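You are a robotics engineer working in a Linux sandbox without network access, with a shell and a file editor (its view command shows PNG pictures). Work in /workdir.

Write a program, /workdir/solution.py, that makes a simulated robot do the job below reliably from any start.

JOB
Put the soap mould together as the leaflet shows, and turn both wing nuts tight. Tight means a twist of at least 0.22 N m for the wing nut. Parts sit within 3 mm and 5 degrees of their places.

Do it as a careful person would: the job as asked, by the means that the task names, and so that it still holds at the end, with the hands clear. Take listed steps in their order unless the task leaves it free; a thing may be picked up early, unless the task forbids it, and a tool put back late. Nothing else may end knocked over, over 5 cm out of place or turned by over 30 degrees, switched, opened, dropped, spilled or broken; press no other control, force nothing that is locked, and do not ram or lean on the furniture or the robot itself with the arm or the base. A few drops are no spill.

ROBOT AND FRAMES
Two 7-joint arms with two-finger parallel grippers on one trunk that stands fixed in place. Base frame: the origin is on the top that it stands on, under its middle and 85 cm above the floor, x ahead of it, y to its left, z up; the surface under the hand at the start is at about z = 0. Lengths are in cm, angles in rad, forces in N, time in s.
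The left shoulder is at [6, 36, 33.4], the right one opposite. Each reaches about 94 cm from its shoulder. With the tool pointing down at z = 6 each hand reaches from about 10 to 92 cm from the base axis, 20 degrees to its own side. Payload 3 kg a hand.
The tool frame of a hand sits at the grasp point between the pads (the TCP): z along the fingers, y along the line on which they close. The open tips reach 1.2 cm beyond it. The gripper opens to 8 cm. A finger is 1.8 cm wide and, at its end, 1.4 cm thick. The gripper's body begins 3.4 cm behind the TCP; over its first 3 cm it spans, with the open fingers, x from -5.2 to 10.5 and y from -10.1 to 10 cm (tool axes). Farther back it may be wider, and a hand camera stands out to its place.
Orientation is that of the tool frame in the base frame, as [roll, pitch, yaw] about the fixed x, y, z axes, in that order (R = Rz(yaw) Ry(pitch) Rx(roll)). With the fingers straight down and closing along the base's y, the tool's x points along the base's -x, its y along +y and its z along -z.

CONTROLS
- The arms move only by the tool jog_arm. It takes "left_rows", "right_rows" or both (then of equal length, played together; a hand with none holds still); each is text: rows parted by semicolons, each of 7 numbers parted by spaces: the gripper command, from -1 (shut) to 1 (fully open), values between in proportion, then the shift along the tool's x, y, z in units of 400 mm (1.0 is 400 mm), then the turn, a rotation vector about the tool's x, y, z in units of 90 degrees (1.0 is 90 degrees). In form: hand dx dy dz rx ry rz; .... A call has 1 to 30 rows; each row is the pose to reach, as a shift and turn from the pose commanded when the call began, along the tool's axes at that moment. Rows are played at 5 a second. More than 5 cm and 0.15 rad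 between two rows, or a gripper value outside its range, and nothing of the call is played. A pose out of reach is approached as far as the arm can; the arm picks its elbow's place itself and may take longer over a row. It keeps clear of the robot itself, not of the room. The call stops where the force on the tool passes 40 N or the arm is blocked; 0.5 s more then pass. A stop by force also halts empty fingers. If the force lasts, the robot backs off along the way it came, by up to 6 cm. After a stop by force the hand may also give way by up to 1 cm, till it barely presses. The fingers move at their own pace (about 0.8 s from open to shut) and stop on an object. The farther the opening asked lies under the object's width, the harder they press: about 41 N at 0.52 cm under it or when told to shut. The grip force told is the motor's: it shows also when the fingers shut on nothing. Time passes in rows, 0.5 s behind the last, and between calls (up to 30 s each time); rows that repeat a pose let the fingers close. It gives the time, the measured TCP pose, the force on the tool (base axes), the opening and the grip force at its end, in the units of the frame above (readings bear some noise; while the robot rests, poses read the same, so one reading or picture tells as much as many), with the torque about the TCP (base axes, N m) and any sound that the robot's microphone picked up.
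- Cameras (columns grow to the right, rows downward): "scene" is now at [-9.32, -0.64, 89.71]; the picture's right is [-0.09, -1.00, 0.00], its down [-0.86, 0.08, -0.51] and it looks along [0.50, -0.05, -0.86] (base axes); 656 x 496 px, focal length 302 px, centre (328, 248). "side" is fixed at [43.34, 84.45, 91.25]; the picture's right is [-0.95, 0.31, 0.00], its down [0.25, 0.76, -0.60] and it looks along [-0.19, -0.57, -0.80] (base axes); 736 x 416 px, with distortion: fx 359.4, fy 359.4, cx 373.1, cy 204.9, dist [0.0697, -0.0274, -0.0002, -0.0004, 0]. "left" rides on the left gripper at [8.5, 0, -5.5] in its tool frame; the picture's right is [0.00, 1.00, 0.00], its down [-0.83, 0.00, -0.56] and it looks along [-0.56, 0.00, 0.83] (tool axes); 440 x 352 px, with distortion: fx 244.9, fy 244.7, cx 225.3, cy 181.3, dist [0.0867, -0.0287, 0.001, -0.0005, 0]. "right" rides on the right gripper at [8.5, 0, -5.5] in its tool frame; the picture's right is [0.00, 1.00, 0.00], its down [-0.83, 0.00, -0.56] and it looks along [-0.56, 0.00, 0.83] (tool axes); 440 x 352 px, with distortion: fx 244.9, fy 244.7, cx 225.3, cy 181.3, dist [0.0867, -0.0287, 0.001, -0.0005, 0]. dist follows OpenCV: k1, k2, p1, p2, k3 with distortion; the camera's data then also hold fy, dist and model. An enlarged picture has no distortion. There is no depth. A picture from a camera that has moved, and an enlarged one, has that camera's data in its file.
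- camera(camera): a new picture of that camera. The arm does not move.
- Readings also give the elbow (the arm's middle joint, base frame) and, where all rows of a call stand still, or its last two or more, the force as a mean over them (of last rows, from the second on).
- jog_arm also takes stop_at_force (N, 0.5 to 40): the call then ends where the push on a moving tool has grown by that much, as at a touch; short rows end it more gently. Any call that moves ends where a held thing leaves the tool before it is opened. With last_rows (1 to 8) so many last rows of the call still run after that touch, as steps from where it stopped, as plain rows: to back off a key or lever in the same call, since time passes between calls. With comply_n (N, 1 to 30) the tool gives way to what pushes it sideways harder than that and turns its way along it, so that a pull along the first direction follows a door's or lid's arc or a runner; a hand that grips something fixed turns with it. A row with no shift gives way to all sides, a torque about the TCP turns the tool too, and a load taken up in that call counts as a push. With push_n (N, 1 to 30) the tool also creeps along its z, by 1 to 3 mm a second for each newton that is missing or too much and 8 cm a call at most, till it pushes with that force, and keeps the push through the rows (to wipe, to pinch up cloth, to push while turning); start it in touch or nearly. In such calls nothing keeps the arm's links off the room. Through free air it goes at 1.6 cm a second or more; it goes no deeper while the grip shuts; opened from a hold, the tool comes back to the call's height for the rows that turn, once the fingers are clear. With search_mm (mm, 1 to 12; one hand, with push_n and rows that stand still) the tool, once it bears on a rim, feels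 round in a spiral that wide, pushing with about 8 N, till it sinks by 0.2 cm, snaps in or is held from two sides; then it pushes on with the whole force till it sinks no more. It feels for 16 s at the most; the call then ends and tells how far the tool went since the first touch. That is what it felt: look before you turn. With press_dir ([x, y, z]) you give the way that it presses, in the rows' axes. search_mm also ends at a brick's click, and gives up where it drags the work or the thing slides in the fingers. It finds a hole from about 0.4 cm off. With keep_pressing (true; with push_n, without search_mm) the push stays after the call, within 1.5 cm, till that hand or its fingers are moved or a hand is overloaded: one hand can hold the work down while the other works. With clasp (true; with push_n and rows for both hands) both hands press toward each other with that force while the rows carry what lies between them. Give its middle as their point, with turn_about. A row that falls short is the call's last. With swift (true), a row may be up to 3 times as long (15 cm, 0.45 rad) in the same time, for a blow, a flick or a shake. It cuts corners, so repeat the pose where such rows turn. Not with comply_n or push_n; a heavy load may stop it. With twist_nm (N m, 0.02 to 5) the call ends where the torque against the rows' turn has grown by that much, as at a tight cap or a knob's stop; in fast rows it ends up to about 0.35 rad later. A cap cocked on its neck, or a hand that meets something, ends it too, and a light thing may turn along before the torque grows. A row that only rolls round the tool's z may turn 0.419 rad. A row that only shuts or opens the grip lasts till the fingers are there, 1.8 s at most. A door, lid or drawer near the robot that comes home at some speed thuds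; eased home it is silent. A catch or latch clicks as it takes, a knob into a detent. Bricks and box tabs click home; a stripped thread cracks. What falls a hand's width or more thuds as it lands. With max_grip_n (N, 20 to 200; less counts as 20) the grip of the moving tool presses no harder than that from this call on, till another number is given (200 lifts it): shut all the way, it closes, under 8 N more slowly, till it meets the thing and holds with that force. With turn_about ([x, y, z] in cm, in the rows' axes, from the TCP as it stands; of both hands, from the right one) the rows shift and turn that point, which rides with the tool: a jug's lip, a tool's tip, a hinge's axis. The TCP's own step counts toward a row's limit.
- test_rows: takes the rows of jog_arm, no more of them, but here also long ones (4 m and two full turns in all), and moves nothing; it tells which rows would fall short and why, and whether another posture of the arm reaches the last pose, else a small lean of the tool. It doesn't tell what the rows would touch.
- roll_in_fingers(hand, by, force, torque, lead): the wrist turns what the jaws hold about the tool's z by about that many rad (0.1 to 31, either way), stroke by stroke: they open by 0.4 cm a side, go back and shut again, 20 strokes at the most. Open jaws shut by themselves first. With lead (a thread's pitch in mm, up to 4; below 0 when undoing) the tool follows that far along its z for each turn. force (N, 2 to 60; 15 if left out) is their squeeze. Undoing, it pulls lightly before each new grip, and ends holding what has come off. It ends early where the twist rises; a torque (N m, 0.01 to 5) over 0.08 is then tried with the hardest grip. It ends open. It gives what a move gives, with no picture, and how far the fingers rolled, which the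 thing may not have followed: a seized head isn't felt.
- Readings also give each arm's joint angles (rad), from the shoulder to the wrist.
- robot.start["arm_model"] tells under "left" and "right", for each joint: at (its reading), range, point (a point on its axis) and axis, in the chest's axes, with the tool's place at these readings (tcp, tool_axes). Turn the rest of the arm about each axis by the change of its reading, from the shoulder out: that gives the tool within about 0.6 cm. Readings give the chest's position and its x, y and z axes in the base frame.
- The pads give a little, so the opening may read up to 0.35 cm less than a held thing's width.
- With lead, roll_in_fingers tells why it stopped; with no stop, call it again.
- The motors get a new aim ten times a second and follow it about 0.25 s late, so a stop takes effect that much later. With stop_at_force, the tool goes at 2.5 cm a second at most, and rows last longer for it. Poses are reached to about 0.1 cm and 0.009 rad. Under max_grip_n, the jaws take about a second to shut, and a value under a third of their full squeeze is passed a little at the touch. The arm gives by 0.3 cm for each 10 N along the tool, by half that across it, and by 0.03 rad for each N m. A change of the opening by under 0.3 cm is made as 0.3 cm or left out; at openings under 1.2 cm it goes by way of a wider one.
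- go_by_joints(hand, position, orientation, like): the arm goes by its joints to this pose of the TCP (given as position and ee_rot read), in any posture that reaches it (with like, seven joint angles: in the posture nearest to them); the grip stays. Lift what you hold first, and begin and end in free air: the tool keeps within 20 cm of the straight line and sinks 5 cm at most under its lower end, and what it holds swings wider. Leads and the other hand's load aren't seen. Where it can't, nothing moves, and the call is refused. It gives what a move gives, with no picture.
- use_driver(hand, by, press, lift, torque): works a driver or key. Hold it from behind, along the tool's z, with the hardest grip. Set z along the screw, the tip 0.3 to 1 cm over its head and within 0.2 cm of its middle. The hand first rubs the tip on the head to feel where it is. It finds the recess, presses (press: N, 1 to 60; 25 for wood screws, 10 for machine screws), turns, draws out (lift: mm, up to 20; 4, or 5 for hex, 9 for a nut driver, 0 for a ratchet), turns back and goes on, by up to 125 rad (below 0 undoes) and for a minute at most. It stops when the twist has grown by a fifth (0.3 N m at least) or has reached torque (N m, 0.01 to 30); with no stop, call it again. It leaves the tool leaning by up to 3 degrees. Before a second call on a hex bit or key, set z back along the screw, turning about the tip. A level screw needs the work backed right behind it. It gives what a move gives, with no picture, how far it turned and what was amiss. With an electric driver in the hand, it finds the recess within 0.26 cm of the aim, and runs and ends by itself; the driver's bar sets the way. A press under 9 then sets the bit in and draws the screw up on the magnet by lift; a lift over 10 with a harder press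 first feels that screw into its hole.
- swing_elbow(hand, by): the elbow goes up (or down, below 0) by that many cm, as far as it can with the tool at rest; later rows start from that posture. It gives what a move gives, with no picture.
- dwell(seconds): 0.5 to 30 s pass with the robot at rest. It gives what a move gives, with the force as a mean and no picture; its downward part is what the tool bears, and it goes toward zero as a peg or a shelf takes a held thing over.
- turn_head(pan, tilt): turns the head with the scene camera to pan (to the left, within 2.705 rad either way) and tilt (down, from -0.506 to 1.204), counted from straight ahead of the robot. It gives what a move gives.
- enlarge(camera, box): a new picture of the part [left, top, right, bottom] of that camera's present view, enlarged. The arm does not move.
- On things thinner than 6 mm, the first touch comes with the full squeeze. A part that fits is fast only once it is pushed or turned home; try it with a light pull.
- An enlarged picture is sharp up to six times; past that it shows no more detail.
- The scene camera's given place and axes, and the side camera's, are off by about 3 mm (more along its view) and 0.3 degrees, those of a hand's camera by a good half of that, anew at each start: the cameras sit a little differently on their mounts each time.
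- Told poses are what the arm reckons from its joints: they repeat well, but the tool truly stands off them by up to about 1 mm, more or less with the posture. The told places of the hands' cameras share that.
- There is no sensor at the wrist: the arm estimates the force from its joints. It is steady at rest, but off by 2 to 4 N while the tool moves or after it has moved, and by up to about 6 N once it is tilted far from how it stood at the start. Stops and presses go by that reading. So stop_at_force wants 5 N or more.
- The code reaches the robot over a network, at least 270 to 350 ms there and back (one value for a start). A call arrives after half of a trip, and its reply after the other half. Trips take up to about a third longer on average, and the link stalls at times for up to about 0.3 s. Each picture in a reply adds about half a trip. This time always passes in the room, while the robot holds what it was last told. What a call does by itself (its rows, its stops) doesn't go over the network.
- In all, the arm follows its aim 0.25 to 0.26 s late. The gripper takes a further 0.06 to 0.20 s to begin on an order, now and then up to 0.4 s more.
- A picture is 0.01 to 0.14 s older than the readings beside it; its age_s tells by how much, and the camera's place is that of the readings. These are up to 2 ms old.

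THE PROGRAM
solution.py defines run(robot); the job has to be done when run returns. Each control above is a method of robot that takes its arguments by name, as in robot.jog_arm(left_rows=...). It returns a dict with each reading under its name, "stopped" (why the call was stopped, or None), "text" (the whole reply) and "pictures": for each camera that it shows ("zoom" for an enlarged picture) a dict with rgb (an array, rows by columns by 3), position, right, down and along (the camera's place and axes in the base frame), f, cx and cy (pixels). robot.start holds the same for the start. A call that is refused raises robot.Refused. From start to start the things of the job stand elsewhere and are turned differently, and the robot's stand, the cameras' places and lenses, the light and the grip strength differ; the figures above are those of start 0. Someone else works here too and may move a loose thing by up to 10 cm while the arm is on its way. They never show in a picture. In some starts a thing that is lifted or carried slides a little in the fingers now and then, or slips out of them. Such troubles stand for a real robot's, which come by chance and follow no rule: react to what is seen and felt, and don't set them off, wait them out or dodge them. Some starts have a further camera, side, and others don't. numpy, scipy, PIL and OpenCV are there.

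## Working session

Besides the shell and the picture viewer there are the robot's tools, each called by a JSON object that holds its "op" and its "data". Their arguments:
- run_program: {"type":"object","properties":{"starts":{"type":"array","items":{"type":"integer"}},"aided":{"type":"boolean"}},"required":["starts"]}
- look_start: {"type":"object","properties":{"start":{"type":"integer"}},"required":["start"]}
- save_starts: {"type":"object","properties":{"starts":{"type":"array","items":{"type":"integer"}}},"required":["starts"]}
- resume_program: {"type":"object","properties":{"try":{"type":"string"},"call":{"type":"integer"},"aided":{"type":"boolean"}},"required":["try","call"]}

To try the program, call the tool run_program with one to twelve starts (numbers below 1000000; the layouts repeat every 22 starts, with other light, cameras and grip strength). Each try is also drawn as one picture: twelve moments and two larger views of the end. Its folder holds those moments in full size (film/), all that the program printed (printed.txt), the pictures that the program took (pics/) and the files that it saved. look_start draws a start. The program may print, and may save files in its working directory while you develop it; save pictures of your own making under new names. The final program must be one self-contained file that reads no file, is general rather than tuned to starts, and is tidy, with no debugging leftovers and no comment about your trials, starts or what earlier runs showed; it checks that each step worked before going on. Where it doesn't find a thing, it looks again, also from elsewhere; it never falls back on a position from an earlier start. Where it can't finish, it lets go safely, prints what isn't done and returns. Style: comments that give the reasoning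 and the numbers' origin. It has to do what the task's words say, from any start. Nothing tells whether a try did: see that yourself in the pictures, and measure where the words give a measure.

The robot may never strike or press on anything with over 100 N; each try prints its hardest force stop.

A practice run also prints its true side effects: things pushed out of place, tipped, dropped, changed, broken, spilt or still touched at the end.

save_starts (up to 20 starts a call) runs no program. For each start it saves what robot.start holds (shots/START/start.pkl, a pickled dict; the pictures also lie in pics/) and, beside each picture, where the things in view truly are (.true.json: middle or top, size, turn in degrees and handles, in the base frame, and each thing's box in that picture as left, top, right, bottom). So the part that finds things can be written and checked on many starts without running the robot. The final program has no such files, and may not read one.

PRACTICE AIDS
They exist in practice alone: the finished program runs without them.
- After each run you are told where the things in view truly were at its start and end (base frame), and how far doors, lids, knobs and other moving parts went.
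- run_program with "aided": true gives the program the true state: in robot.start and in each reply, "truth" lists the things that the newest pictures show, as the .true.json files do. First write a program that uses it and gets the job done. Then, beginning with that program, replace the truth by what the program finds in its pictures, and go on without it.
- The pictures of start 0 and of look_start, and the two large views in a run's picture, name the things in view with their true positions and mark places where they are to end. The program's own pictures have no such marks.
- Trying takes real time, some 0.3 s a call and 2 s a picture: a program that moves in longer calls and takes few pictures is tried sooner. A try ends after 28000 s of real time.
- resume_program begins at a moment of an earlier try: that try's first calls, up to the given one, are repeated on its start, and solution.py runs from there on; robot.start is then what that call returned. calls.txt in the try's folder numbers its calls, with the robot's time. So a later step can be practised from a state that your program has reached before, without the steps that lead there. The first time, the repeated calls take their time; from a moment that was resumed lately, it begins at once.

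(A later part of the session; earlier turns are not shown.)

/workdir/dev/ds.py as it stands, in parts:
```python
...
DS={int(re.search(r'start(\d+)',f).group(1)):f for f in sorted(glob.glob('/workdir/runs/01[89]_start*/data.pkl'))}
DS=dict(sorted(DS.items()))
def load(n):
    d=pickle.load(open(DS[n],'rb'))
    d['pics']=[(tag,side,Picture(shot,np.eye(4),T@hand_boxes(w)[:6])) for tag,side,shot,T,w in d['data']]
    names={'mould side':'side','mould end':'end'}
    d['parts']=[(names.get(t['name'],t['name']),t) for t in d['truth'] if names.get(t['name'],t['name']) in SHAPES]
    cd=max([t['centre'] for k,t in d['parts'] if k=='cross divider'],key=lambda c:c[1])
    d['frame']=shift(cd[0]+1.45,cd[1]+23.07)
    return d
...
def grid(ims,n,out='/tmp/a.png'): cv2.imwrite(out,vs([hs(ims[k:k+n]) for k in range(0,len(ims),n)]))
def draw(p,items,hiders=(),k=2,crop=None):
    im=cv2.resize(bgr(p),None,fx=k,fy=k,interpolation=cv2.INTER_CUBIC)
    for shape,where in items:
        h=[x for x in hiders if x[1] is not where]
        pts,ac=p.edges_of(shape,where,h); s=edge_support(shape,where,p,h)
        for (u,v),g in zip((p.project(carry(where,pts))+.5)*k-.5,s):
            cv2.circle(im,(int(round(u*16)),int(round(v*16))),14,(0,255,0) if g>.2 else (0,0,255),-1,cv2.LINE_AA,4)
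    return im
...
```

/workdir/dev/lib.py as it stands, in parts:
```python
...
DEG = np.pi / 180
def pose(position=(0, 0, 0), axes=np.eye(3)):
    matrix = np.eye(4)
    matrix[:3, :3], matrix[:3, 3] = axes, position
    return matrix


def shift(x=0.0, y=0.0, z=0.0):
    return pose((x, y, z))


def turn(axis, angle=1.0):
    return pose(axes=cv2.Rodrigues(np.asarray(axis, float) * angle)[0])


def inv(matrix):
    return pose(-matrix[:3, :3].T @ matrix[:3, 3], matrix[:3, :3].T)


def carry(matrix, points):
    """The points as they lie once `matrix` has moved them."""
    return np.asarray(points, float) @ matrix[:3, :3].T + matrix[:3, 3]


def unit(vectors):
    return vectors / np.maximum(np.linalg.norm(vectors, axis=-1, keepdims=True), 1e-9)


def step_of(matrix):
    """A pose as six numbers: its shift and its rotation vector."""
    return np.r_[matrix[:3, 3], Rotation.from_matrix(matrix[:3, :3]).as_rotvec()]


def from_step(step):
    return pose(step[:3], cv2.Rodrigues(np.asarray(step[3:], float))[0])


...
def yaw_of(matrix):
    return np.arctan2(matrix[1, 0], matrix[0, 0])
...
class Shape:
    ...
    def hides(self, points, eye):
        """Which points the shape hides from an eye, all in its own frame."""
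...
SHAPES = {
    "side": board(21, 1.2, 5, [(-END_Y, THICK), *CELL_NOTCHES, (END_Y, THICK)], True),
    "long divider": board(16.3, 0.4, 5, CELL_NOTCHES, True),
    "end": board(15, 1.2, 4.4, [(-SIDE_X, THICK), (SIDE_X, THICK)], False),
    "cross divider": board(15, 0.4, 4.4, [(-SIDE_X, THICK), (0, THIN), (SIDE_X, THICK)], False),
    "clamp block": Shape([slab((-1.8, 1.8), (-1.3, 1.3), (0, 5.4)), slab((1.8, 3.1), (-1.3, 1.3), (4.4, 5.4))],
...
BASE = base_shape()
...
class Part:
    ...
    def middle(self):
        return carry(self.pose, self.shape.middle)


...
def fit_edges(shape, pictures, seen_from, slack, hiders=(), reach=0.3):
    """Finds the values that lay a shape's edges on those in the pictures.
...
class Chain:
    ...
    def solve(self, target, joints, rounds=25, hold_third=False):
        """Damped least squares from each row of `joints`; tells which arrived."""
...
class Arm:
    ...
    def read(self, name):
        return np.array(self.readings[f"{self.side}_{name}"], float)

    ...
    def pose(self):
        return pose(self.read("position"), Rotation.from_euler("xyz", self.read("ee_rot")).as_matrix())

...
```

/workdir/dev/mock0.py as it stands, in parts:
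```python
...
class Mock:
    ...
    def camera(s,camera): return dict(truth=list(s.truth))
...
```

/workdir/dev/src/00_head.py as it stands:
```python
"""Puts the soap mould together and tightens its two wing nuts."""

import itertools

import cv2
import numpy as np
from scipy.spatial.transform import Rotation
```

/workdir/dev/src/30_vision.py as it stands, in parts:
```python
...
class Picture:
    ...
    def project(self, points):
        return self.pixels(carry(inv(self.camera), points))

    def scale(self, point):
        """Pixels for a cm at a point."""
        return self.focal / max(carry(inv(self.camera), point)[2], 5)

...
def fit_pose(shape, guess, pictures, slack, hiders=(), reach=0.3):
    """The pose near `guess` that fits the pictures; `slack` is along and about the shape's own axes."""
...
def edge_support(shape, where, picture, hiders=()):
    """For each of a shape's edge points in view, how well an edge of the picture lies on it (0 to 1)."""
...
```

View /tmp/a.png

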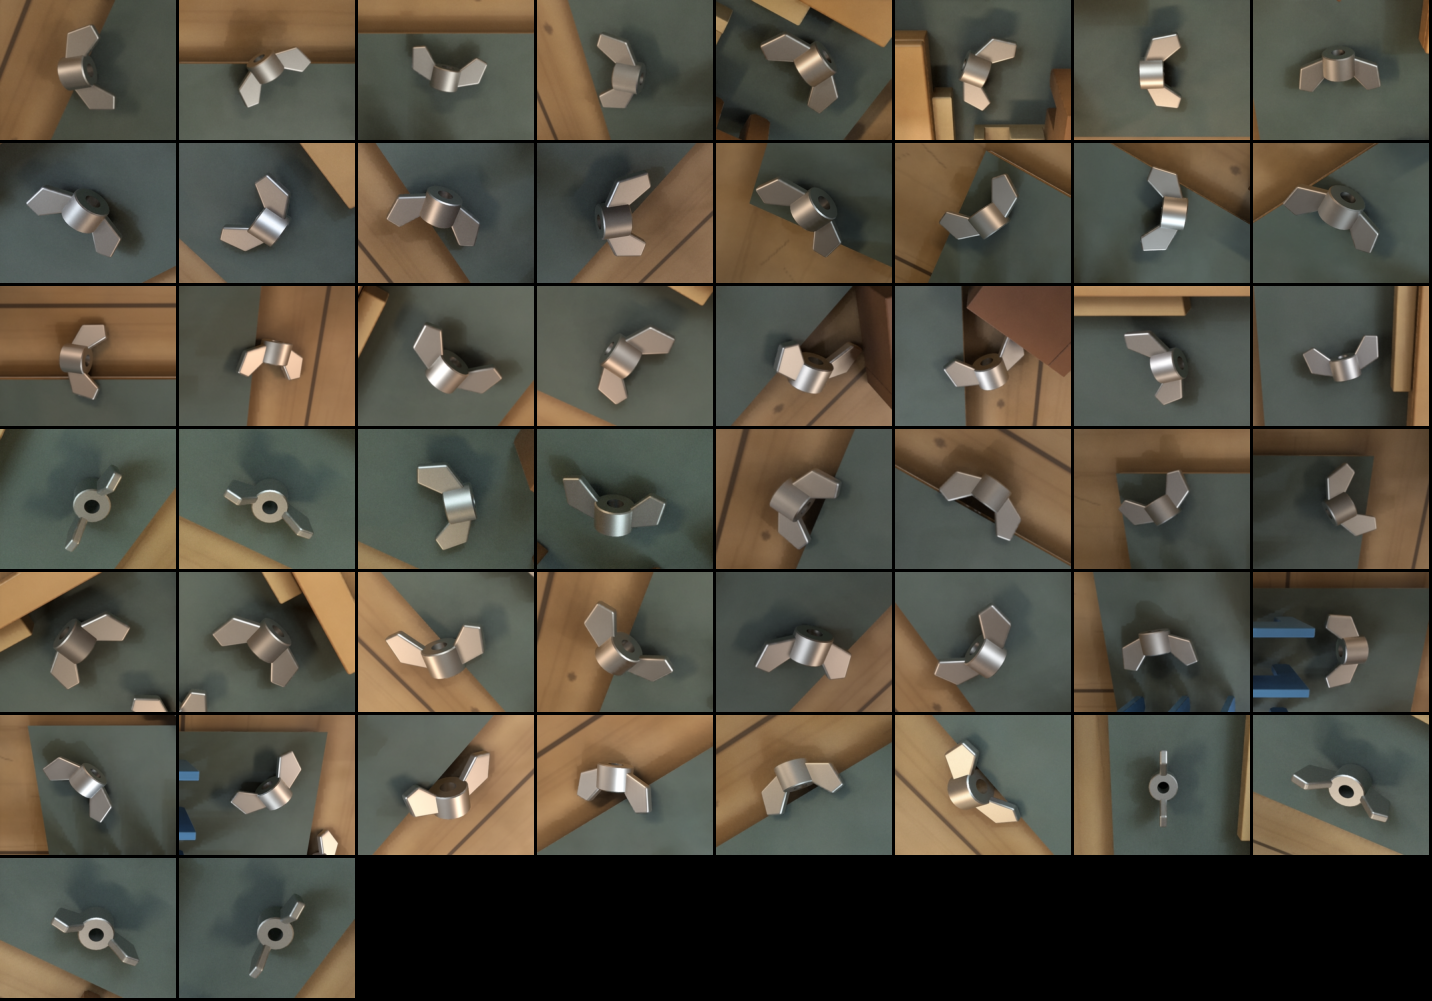

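```bash
cd /workdir && cat > dev/src/35_search.py <<'E'
# ----------------------------------------------------------------------------
# Searching a picture for a shape
# ----------------------------------------------------------------------------

def directions(count):
    """Unit vectors spread evenly over the sphere (a golden spiral)."""
    z, angle = 1 - (2 * np.arange(count) + 1) / count, np.arange(count) * np.pi * (3 - np.sqrt(5))
    return np.c_[np.sqrt(1 - z * z) * np.cos(angle), np.sqrt(1 - z * z) * np.sin(angle), z]


VIEWS = directions(300)


@functools.cache
def templates(shape):
    """For each of VIEWS, 48 edge points and 16 points on faces that show from there."""
    edges, spots = [], []
    for eye in shape.middle + 40 * VIEWS:
        facing = (shape.faces * (eye - shape.points)[:, None]).sum(2) > 0
        shown = np.flatnonzero((~shape.smooth | (facing[:, 0] != facing[:, 1])) & ~shape.hides(shape.points, eye))
        edges.append(shown[np.linspace(0, len(shown) - 1, 48).astype(int)])
        shown = np.flatnonzero(~shape.hides(shape.spots, eye))
        spots.append(shown[np.linspace(0, len(shown) - 1, 16).astype(int)])
    return np.array(edges), np.array(spots)


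def edge_maps(rgb):
    """For 8 directions, how clear an edge lies across each within a pixel of every place (0 to 1)."""
    dx, dy = (cv2.Sobel(rgb, cv2.CV_32F, *order) / 4 for order in ((1, 0), (0, 1)))
    level = cv2.blur(rgb.mean(2), (5, 5)) + 25
    slopes = np.array([np.linalg.norm(np.cos(angle) * dx + np.sin(angle) * dy, axis=2) / level
                       for angle in np.arange(8) * np.pi / 8], np.float32)
    slopes = np.maximum(0, slopes - 1.5 * np.roll(slopes, 4, 0) - 0.03)
    return np.array([cv2.GaussianBlur(cv2.dilate(slope / (slope + 0.08), np.ones((3, 3))), (0, 0), 0.8) for slope in slopes])


def sweep(picture, shape, turns, point, reach, likeness=None):
    """Slides the shape, in each of `turns`, over the picture within `reach` cm of a point.

    Gives for each turn the best score and the ray on which the shape's middle then lies.
    """
    shrink = min(1, (30 + 4 * shape.size) / shape.size / picture.scale(point))
    maps = edge_maps(cv2.resize(picture.rgb, None, fx=shrink, fy=shrink, interpolation=cv2.INTER_AREA))
    if likeness is not None:
        maps = np.r_[maps, [cv2.resize(likeness, None, fx=shrink, fy=shrink, interpolation=cv2.INTER_AREA)]]
    half = int(reach * shrink * picture.scale(point)) + 1
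    margin = 2 * half + 1
    windows = np.lib.stride_tricks.sliding_window_view(
        np.pad((255 * maps).astype(np.uint8), ((0, 0), (margin, margin), (margin, margin))), (margin, margin), (1, 2))

    def pixels(points):
        return (picture.project(point + (points - shape.middle) @ turns.transpose(0, 2, 1)) + 0.5) * shrink - 0.5

    def totals(layers, places):
        column, row = np.clip(places.round().astype(int) + margin - half, 0, np.array(windows.shape[2:0:-1]) - 1).T
        return sum(windows[index].astype(np.uint16) for index in zip(layers.T, row, column)) / (255 * len(row))

    edges, spots = (each[((picture.eye - point) @ turns @ VIEWS.T).argmax(1)] for each in templates(shape))
    places = pixels(shape.points[edges])
    along = pixels(shape.points[edges] + 0.01 * shape.ways[edges]) - places
    scores = totals((np.arctan2(along[..., 1], along[..., 0]) * 8 / np.pi + 4).round().astype(int) % 8, places)
    if likeness is not None:
        scores *= 0.3 + 0.7 * totals(np.full(spots.shape, 8), pixels(shape.spots[spots]))
    scores = scores.reshape(len(turns), -1)
    moves = np.c_[np.divmod(scores.argmax(1), margin)][:, ::-1] - half
    return scores.max(1), picture.rays(picture.project(point) + moves / shrink)
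E
sed -i 's/^import itertools/import functools\nimport itertools/' dev/src/00_head.py
python - <<'E'
import re
s=open('/workdir/dev/src/30_vision.py').read()
s=s.replace('''    def scale(self, point):''','''    def rays(self, pixels):
        return unit(np.insert((pixels - self.centre) / self.focal, 2, 1, axis=-1)) @ self.camera[:3, :3].T

    def scale(self, point):''')
open('/workdir/dev/src/30_vision.py','w').write(s)
E
cat > /tmp/v2.py <<'E'
from ds import *
ims=[]
for n in DS:
    d=load(n); p=d['pics'][0][2]; t0=time.time()
    turns=np.array([turn(Z,a*DEG)[:3,:3] for a in range(-30,31,3)])
    pt=np.array([35,0,BASE.middle[2]])
    s,r=sweep(p,BASE,turns,pt,20); k=s.argmax()
    m=p.eye+r[k]*(pt[2]-p.eye[2])/r[k][2]
    g=pose(m,turns[k])@pose(-BASE.middle)
    f=fit_pose(BASE,g,[p],(1,1,.05,.003,.003,.05),reach=1)
    print(n,s.max().round(2),np.sort(s)[-5].round(2),g[:3,3],f[:3,3],d['frame'][:3,3],round(yaw_of(f)/DEG,2),edge_support(BASE,f,p).mean().round(2),round(time.time()-t0,2))
E
dev/py /tmp/v2.py
```

```text
0 0.7 0.55 [31.96  3.25  0.  ] [31.72  3.27 -0.01] [31.75  3.17  0.  ] -0.15 0.71 0.7
1 0.73 0.54 [36.43 -1.62  0.  ] [36.39 -1.78  0.01] [36.75 -1.83  0.  ] 0.12 0.71 0.06
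2 0.73 0.53 [36.42  7.51  0.  ] [36.6   7.97 -0.03] [36.75  8.17  0.  ] 0.26 0.72 0.06
3 0.77 0.54 [36.61  3.26  0.  ] [36.61  3.39 -0.02] [36.75  3.17  0.  ] 0.08 0.72 0.06
5 0.74 0.53 [36.83 -1.42  0.  ] [36.93 -1.51  0.  ] [36.75 -1.83  0.  ] -0.01 0.7 0.06
6 0.72 0.5 [36.84  8.11  0.  ] [36.9   8.39 -0.01] [36.75  8.17  0.  ] 0.22 0.72 0.06
7 0.75 0.54 [36.63 -1.83  0.  ] [36.76 -1.82  0.01] [36.75 -1.83  0.  ] 0.05 0.71 0.06
9 0.7 0.52 [36.83 -1.82  0.  ] [36.92 -1.75  0.01] [36.75 -1.83  0.  ] -0.16 0.7 0.07
12 0.74 0.52 [31.95 -1.62  0.  ] [31.84 -1.75 -0.  ] [31.75 -1.83  0.  ] 0.09 0.74 0.06
13 0.68 0.54 [37.03 -6.7   0.  ] [36.99 -6.78 -0.  ] [36.75 -6.83  0.  ] 0.11 0.73 0.07
15 0.74 0.52 [31.96  2.84  0.  ] [31.78  2.97 -0.02] [31.75  3.17  0.  ] 0.04 0.72 0.06
16 0.73 0.53 [31.57  3.06  0.  ] [31.44  3.22 -0.03] [31.75  3.17  0.  ] -0.07 0.73 0.07
18 0.75 0.51 [36.63  3.45  0.  ] [36.78  3.32 -0.01] [36.75  3.17  0.  ] -0.02 0.72 0.07
```

```bash
cd /workdir && cat >> dev/src/35_search.py <<'E'


def turns_of(ups, count):
    """The ways to lie with one of `ups`, in the shape's own frame, upward: `count` yaws of each."""
    level = Rotation.from_euler("zy", np.c_[-np.arctan2(ups[:, 1], ups[:, 0]), -np.arccos(ups[:, 2])]).as_matrix()
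    yaws = Rotation.from_euler("z", np.arange(count)[:, None] * 2 * np.pi / count).as_matrix()
    return (yaws[:, None] @ level).reshape(-1, 3, 3)


def all_turns(kind):
    """Every way a part can lie, so closely spaced that none of its points is over 0.4 cm off."""
    ups = np.r_[directions(200), np.eye(3), -np.eye(3)]
    if kind != "clamp block":
        ups = ups[ups[:, 1] >= 0]  # the others look the same after half a turn
    return turns_of(ups[np.abs(ups[:, 0]) < 0.4], 72) if SHAPES[kind].size > 10 else turns_of(ups, 24)


def recognise(kind, pictures, point, hiders):
    """The pose near a point that fits pictures from different sides best, and how well."""
    shape, turns = SHAPES[kind], all_turns(kind)
    scores, rays = map(np.array, zip(*[sweep(picture, shape, turns, point, 2) for picture in pictures]))
    # The middle lies where the rays of the pictures come nearest to each other.
    square = np.eye(3) - rays[..., :, None] * rays[..., None, :]
    eyes = np.array([picture.eye for picture in pictures])[:, None, :, None]
    middles = np.linalg.solve(square.sum(0) + 0.01 * np.eye(3), (square @ eyes).sum(0) + 0.01 * point[:, None])
    score = scores.mean(0) - 0.1 * np.linalg.norm(square @ (middles - eyes), axis=(2, 3)).max(0)
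    fits = []
    for _ in range(6):
        best = score.argmax()
        guess = pose(middles[best, :, 0], turns[best]) @ pose(-shape.middle)
        where = fit_pose(shape, guess, pictures, [0.4] * 3 + [0.15] * 3, hiders, reach=0.4)
        fits.append((np.concatenate([edge_support(shape, where, picture, hiders) for picture in pictures]).mean(), where))
        score[(turns * turns[best]).sum((1, 2)) > 1 + 2 * np.cos(20 * DEG)] = -1
    return max(fits, key=lambda fit: fit[0])
E
cat > /tmp/v3.py <<'E'
from ds import *
ims=[];out={}
rng=np.random.default_rng(0)
for n in DS:
    d=load(n)
    groups={}
    for t,s,p in d['pics']:
        if t[0]=='part': groups.setdefault((t[1],tuple(t[2])),[]).append(p)
    for (kind,m),ps in groups.items():
        t0=time.time()
        tr=min([t for k,t in d['parts'] if k==kind],key=lambda t:np.linalg.norm(np.array(t['centre'])-m))
        q,w=recognise(kind,ps,np.array(m)+rng.uniform(-.8,.8,3),[])
        sh=SHAPES[kind]
        print(n,kind,round(q,2),carry(w,sh.middle)-tr['centre'],'tilt',round(np.arccos(w[2,2])/DEG),tr['tilt'],'low',carry(w,sh.corners)[:,2].min().round(2),round(time.time()-t0,1))
        out.setdefault(n,[]).append((kind,w))
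        ims.append(cv2.resize(draw(ps[-1],[(sh,w)],k=1),(264,210),interpolation=cv2.INTER_AREA))
pickle.dump(out,open('/workdir/dev/loose.pkl','wb'))
grid(ims,7)
E
dev/py /tmp/v3.py
```

```text
0 wing nut 0.62 [-0.04  0.1  -0.18] tilt 88 90 low 0.69 0.5
0 wing nut 0.66 [-0.06  0.15 -0.2 ] tilt 91 90 low 0.69 0.4
1 end 0.41 [-0.16 -0.03 -0.58] tilt 180 0 low 0.3 0.3
1 clamp block 0.43 [-0.19  0.23 -0.21] tilt 0 0 low 0.68 0.5
1 wing nut 0.64 [-0.03  0.04 -0.6 ] tilt 85 90 low 0.21 0.4
1 wing nut 0.65 [-0.1   0.1  -0.63] tilt 87 90 low 0.22 0.4
2 clamp block 0.44 [ 0.01  0.07 -0.37] tilt 0 0 low 0.52 0.5
2 wing nut 0.52 [-0.07 -0.02 -0.13] tilt 90 90 low 0.76 0.4
2 wing nut 0.42 [-0.17  0.   -0.52] tilt 77 90 low 0.18 0.4
3 clamp block 0.47 [-0.1   0.06 -0.45] tilt 90 90 low -0.42 0.5
3 clamp block 0.5 [ 0.04  0.11 -0.39] tilt 0 0 low 0.5 0.5
3 wing nut 0.74 [ 0.08 -0.04 -0.53] tilt 91 90 low 0.37 0.4
3 wing nut 0.61 [ 0.06 -0.04 -0.5 ] tilt 90 90 low 0.4 0.4
5 wing nut 0.58 [-0.    0.09  0.01] tilt 87 89 low -0.04 0.4
5 wing nut 0.47 [ 0.05  0.11 -0.07] tilt 89 90 low 0.81 0.4
6 clamp block 0.37 [-0.13 -0.09  0.03] tilt 90 90 low -0.01 0.5
6 wing nut 0.51 [-0.19  0.02  0.02] tilt 89 89 low 0.0 0.4
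6 wing nut 0.52 [ 0.17 -0.08 -0.03] tilt 90 90 low 0.86 0.4
7 end 0.46 [-0.   -0.09  0.16] tilt 1 0 low 1.05 0.3
7 clamp block 0.54 [-0.14 -0.08  0.19] tilt 90 90 low 0.16 0.5
7 wing nut 0.59 [-0.11  0.   -0.03] tilt 0 0 low 0.93 0.4
7 wing nut 0.55 [-0.13 -0.17  0.08] tilt 91 90 low 0.97 0.4
9 end 0.76 [ 0.02 -0.03  0.13] tilt 2 2 low 0.97 0.3
9 wing nut 0.59 [-0.01 -0.1   0.06] tilt 81 80 low 0.11 0.4
9 wing nut 0.63 [ 0.03 -0.01  0.16] tilt 88 90 low 1.02 0.4
12 end 0.72 [ 0.08  0.03 -0.08] tilt 0 0 low 0.82 0.3
12 wing nut 0.59 [ 0.07 -0.02 -0.13] tilt 88 90 low 0.74 0.4
12 wing nut 0.56 [ 0.04 -0.02 -0.11] tilt 90 90 low 0.78 0.4
13 end 0.43 [ 0.12 -0.03 -0.36] tilt 23 6 low -2.29 0.3
13 wing nut 0.44 [-0.04 -0.01  0.33] tilt 92 90 low 1.22 0.4
13 wing nut 0.51 [0.09 0.19 0.24] tilt 91 90 low 1.14 0.4
15 clamp block 0.48 [-0.1  -0.12 -0.24] tilt 0 0 low 0.65 0.5
15 wing nut 0.58 [ 0.04 -0.1  -0.24] tilt 92 90 low 0.65 0.4
15 wing nut 0.49 [-0.1  -0.2  -0.16] tilt 85 87 low -0.24 0.4
16 wing nut 0.67 [-0.25  0.05 -0.67] tilt 79 79 low -0.64 0.4
18 end 0.43 [ 0.09 -0.07 -0.1 ] tilt 78 90 low -0.56 0.3
18 clamp block 0.42 [ 0.24 -0.03 -0.16] tilt 0 0 low 0.73 0.5
18 wing nut 0.49 [ 0.14 -0.14 -0.15] tilt 0 0 low 0.82 0.4
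18 wing nut 0.41 [-0.06 -0.1  -0.14] tilt 1 0 low 0.82 0.4
```

View /tmp/a.png

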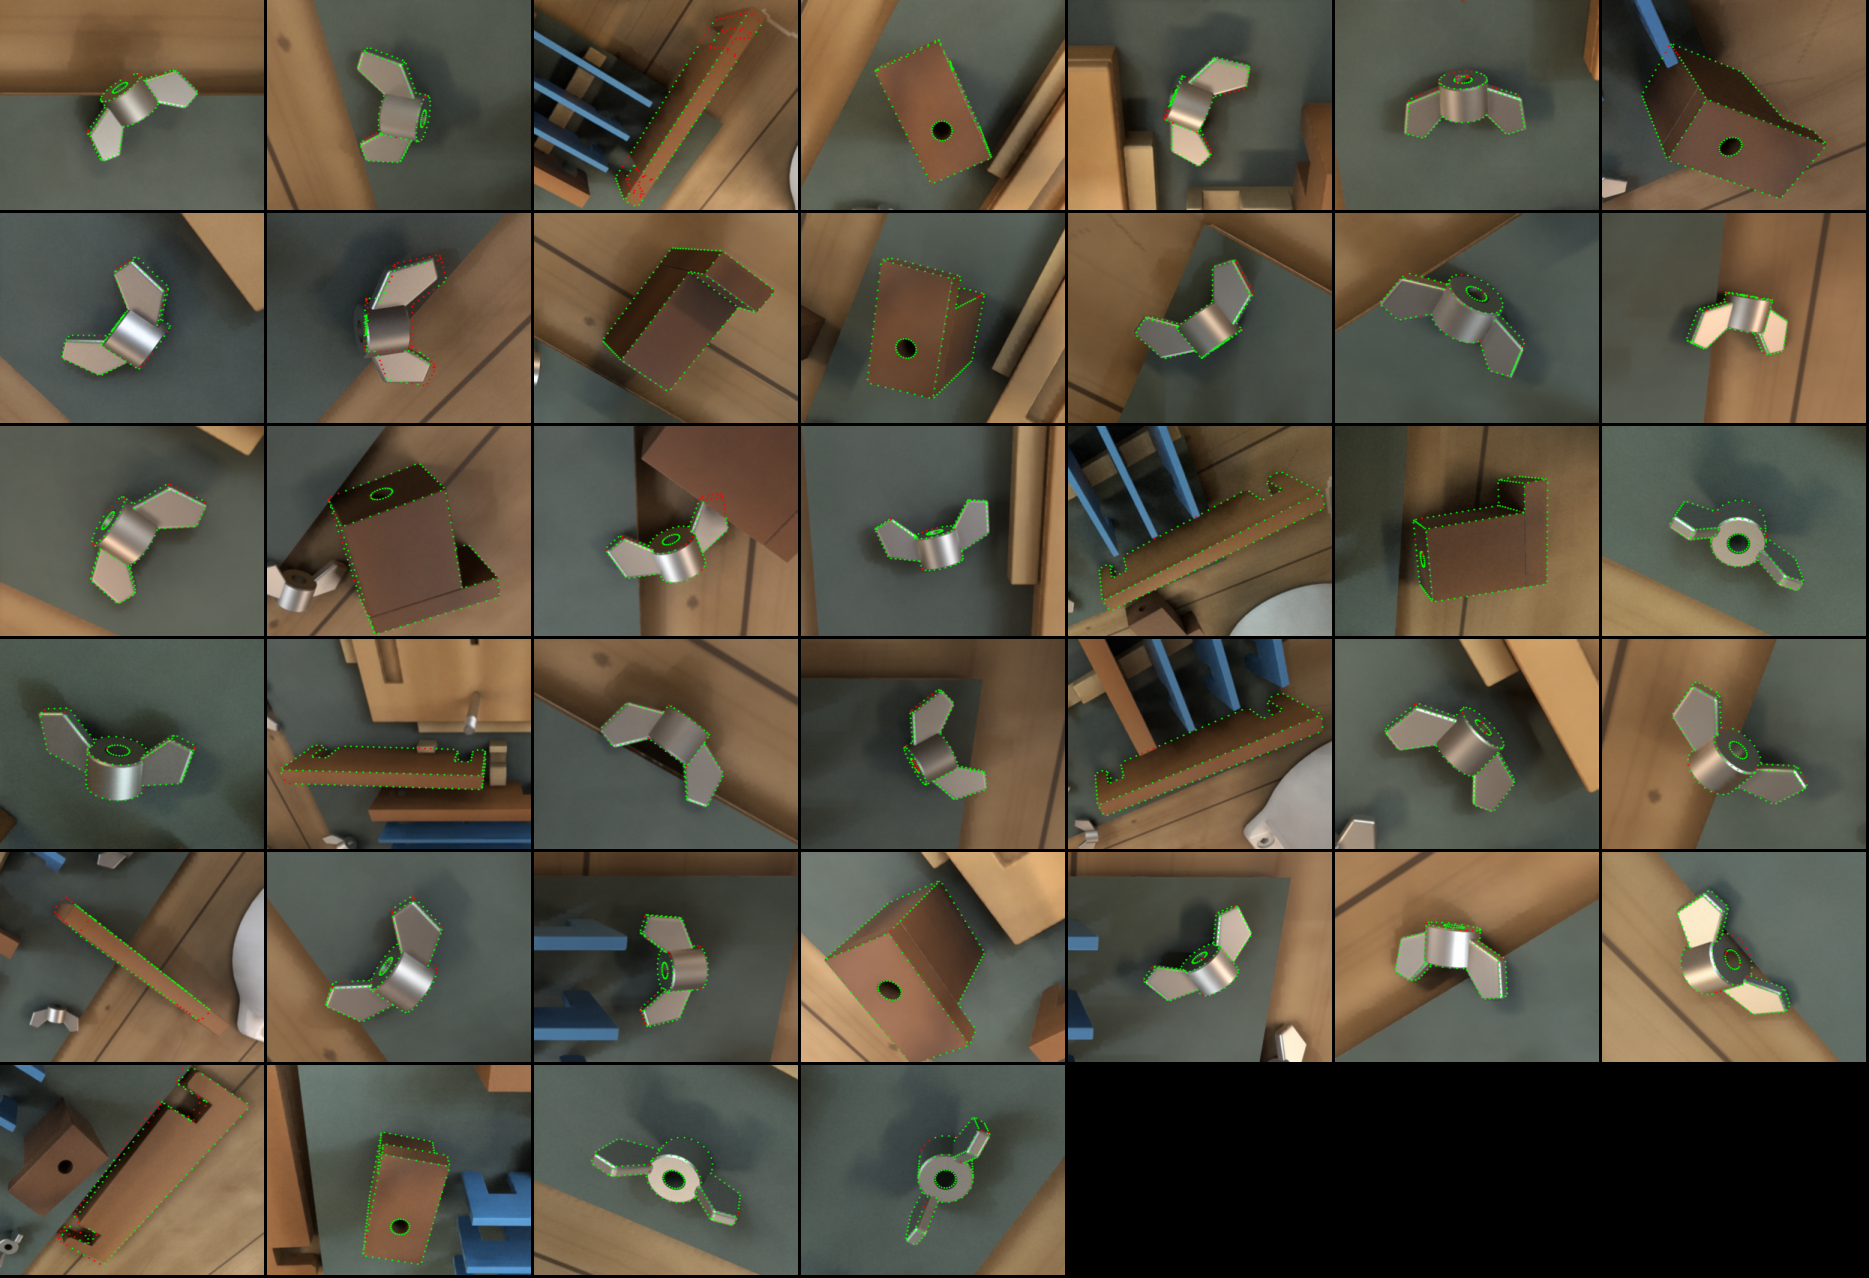

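```bash
cd /workdir && cat >> dev/src/35_search.py <<'E'


def fit_base(guess, pictures, hiders):
    """The mould's frame, and the camera's mount, from pictures taken with the hand turned differently."""
    def frame(values):
        return guess @ shift(*values[:3]) @ turn(Z, values[3])

    def seen_from(values):
        shifts = values[10:].reshape(-1, 3)
        return [shift(*moved) @ inv(picture.told @ from_step(values[4:10])) @ frame(values)
                for picture, moved in zip(pictures, shifts)]

    # The board lies flat on the table. The mount may be 2 mm and 0.2 degrees off, the arm 0.5 mm.
    slack = [1, 1, 0.05, 0.02] + [0.25] * 3 + [0.004] * 3 + [0.04] * (3 * len(pictures))
    values = fit_edges(BASE, pictures, seen_from, slack, hiders, reach=0.7)
    return frame(values), from_step(values[4:10])
E
cat >> dev/ds.py <<'E'
def find_base(p):
    turns=np.array([turn(Z,a*DEG)[:3,:3] for a in range(-30,31,3)])
    pt=np.array([35,0,BASE.middle[2]])
    s,r=sweep(p,BASE,turns,pt,20); k=s.argmax()
    m=p.eye+r[k]*(pt[2]-p.eye[2])/r[k][2]
    return fit_pose(BASE,pose(m,turns[k])@pose(-BASE.middle),[p],(1,1,.05,.003,.003,.05),reach=1)
SLOTS=[('side',-3.45,17.8),('long divider',-3.45,21.7),('side',-3.45,25.6),('end',-1.45,-16.9),('end',-1.45,-20.2),('cross divider',-1.45,-23.1),('cross divider',-1.45,-25.8),('cross divider',-1.45,-28.5)]
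def cal(n):
    d=load(n); g=find_base(d['pics'][0][2]); d['F']={}
    for side in('right','left'):
        ps=[p for t,s,p in d['pics'] if s==side and t in('over','base')]
        f,m=fit_base(g,ps,[]); d['F'][side]=f; d['mount']=m
        for t,s,p in d['pics']:
            if s==side: p.camera=p.told@m
    d['frame']=d['F']['left']
    return d
E
cat > /tmp/v3.py <<'E'
from ds import *
ims=[]
rng=np.random.default_rng(0)
for n in (0,1,2,3):
    d=cal(n); print(n,step_of(d['mount'])*[1,1,1,57,57,57],step_of(d['F']['left'])*[1,1,1,57,57,57],step_of(d['F']['right'])*[1,1,1,57,57,57])
    groups={}
    for t,s,p in d['pics']:
        if t[0]=='part': groups.setdefault((t[1],tuple(t[2])),[]).append(p)
    for (kind,m),ps in groups.items():
        tr=min([t for k,t in d['parts'] if k==kind],key=lambda t:np.linalg.norm(np.array(t['centre'])-m))
        q,w=recognise(kind,ps,np.array(m)+rng.uniform(-.8,.8,3),[])
        sh=SHAPES[kind]
        print('  ',kind,round(q,2),carry(w,sh.middle)-tr['centre'],'tilt',round(np.arccos(w[2,2])/DEG),tr['tilt'],'low',carry(w,sh.corners)[:,2].min().round(2))
    items=[(SHAPES[k],d['frame']@shift(x,y,1.2)) for k,x,y in SLOTS]
    for side in('left','right'):
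      ps=[p for t,s,p in d['pics'] if s==side and t=='rack']
      for j,(sh,w) in enumerate(items):
        pp=ps[:2] if j<3 else ps[2:]
        if len(pp)<2: continue
        f=fit_pose(sh,w,pp,[.3,.1,.1,.05,.01,.01],[x for x in items if x[1] is not w],reach=.3)
        if side=='left': print('     ',SLOTS[j][0],step_of(inv(w)@f)*[1,1,1,57,57,57],[edge_support(sh,f,p,[x for x in items if x[1] is not w]).mean().round(2) for p in pp])
      if n==0 and side=='left': ims+=[draw(p,items,items,k=2) for p in ps]
grid(ims,2)
E
dev/py /tmp/v3.py
```

```text
0 [-0.02  0.16 -0.1   0.12  0.01 -0.09] [31.75  3.27 -0.03 -0.02 -0.02 -0.14] [31.82  3.2  -0.03 -0.02 -0.02 -0.08]
   wing nut 0.61 [0.02 0.03 0.04] tilt 88 90 low 0.91
   wing nut 0.6 [-0.04  0.13  0.04] tilt 91 90 low 0.94
      side [-0.02 -0.06 -0.07  0.08  0.15  0.01] [np.float64(0.51), np.float64(0.64)]
      long divider [-0.03 -0.02  0.01  0.21  0.08  0.02] [np.float64(0.65), np.float64(0.76)]
      side [-0.02  0.02 -0.06  0.41  0.15  0.05] [np.float64(0.56), np.float64(0.76)]
      end [0.01 0.1  0.03 0.76 0.13 0.04] [np.float64(0.85), np.float64(0.81)]
      end [ 0.01  0.03  0.03 -0.   -0.07  0.08] [np.float64(0.58), np.float64(0.7)]
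      cross divider [ 0.01  0.01  0.03 -0.15 -0.03  0.06] [np.float64(0.73), np.float64(0.72)]
      cross divider [ 0.01  0.    0.04 -0.33 -0.12  0.08] [np.float64(0.69), np.float64(0.7)]
      cross divider [ 0.02 -0.01  0.02 -0.4  -0.03  0.08] [np.float64(0.69), np.float64(0.65)]
1 [0.   0.32 0.04 0.04 0.03 0.06] [36.64 -1.75 -0.01 -0.01 -0.01  0.07] [36.74 -1.73  0.01 -0.01 -0.01 -0.19]
   end 0.6 [-0.07  0.03  0.03] tilt 0 0 low 0.91
   clamp block 0.73 [-0.06  0.01 -0.  ] tilt 0 0 low 0.89
   wing nut 0.62 [-0.05  0.02 -0.03] tilt 87 90 low 0.81
   wing nut 0.67 [-0.08  0.11 -0.  ] tilt 91 90 low 0.9
      side [ 0.1  -0.07 -0.02 -0.14  0.22 -0.  ] [np.float64(0.4), np.float64(0.68)]
      long divider [ 0.09 -0.03  0.04 -0.08  0.2   0.02] [np.float64(0.62), np.float64(0.75)]
      side [ 0.1  -0.03 -0.03  0.01  0.18  0.01] [np.float64(0.37), np.float64(0.71)]
      end [ 0.17  0.17  0.03 -0.4  -0.07 -0.35] [np.float64(0.21), np.float64(0.22)]
      end [ 0.03 -0.01 -0.02 -0.1  -0.    0.05] [np.float64(0.72), np.float64(0.74)]
      cross divider [ 0.04 -0.03  0.01 -0.41  0.01  0.06] [np.float64(0.72), np.float64(0.74)]
      cross divider [ 0.04 -0.02  0.   -0.26  0.04  0.05] [np.float64(0.66), np.float64(0.75)]
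      cross divider [ 0.05 -0.04  0.02 -0.57  0.02  0.08] [np.float64(0.64), np.float64(0.72)]
2 [ 0.11  0.12 -0.3   0.01  0.07  0.05] [36.73  8.17 -0.04 -0.04 -0.01  0.13] [36.66  8.23 -0.04 -0.04 -0.01  0.09]
   clamp block 0.78 [ 0.   -0.08 -0.06] tilt 0 0 low 0.84
   wing nut 0.68 [-0.03 -0.08  0.02] tilt 88 90 low 0.89
   wing nut 0.61 [-0.11 -0.02 -0.16] tilt 88 90 low 0.7
      side [ 0.1  -0.08 -0.02 -0.06  0.25  0.01] [np.float64(0.25), np.float64(0.71)]
      long divider [ 0.08 -0.04  0.04  0.07  0.2   0.03] [np.float64(0.43), np.float64(0.78)]
      side [ 0.1  -0.03 -0.02  0.1   0.2   0.04] [np.float64(0.27), np.float64(0.73)]
      end [0.   0.03 0.02 0.32 0.01 0.04] [np.float64(0.88), np.float64(0.76)]
      end [0.   0.   0.01 0.03 0.03 0.05] [np.float64(0.77), np.float64(0.78)]
      cross divider [ 0.01 -0.01  0.   -0.03 -0.01  0.04] [np.float64(0.78), np.float64(0.81)]
      cross divider [ 0.01 -0.03  0.01 -0.11  0.02  0.05] [np.float64(0.77), np.float64(0.81)]
      cross divider [ 0.01 -0.05  0.01 -0.22  0.1   0.04] [np.float64(0.77), np.float64(0.93)]
3 [-0.02  0.27 -0.26  0.1  -0.1   0.  ] [36.79  3.24 -0.05 -0.02 -0.    0.07] [36.79  3.14 -0.03 -0.02 -0.   -0.08]
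   clamp block 0.62 [ 0.07  0.06 -0.06] tilt 90 90 low -0.02
   clamp block 0.49 [ 0.08 -0.03 -0.02] tilt 0 0 low 0.87
   wing nut 0.73 [0.11 0.03 0.07] tilt 88 90 low 0.93
   wing nut 0.68 [ 0.1  -0.06 -0.08] tilt 92 90 low 0.81
      side [ 0.09 -0.1  -0.02  0.01  0.28  0.02] [np.float64(0.35), np.float64(0.7)]
      long divider [ 0.07 -0.06  0.04  0.1   0.24  0.02] [np.float64(0.53), np.float64(0.77)]
      side [ 0.08 -0.07 -0.    0.07  0.27  0.04] [np.float64(0.35), np.float64(0.71)]
      end [-0.   -0.07  0.01 -1.28  0.02  0.07] [np.float64(0.8), np.float64(0.79)]
      end [-0.01  0.01 -0.01  0.09 -0.03  0.04] [np.float64(0.78), np.float64(0.78)]
      cross divider [-0.   -0.02  0.01 -0.32 -0.03  0.05] [np.float64(0.75), np.float64(0.76)]
      cross divider [ 0.01 -0.02  0.01 -0.23 -0.03  0.06] [np.float64(0.75), np.float64(0.75)]
      cross divider [ 0.01 -0.03  0.02 -0.45 -0.03  0.07] [np.float64(0.72), np.float64(0.75)]
```

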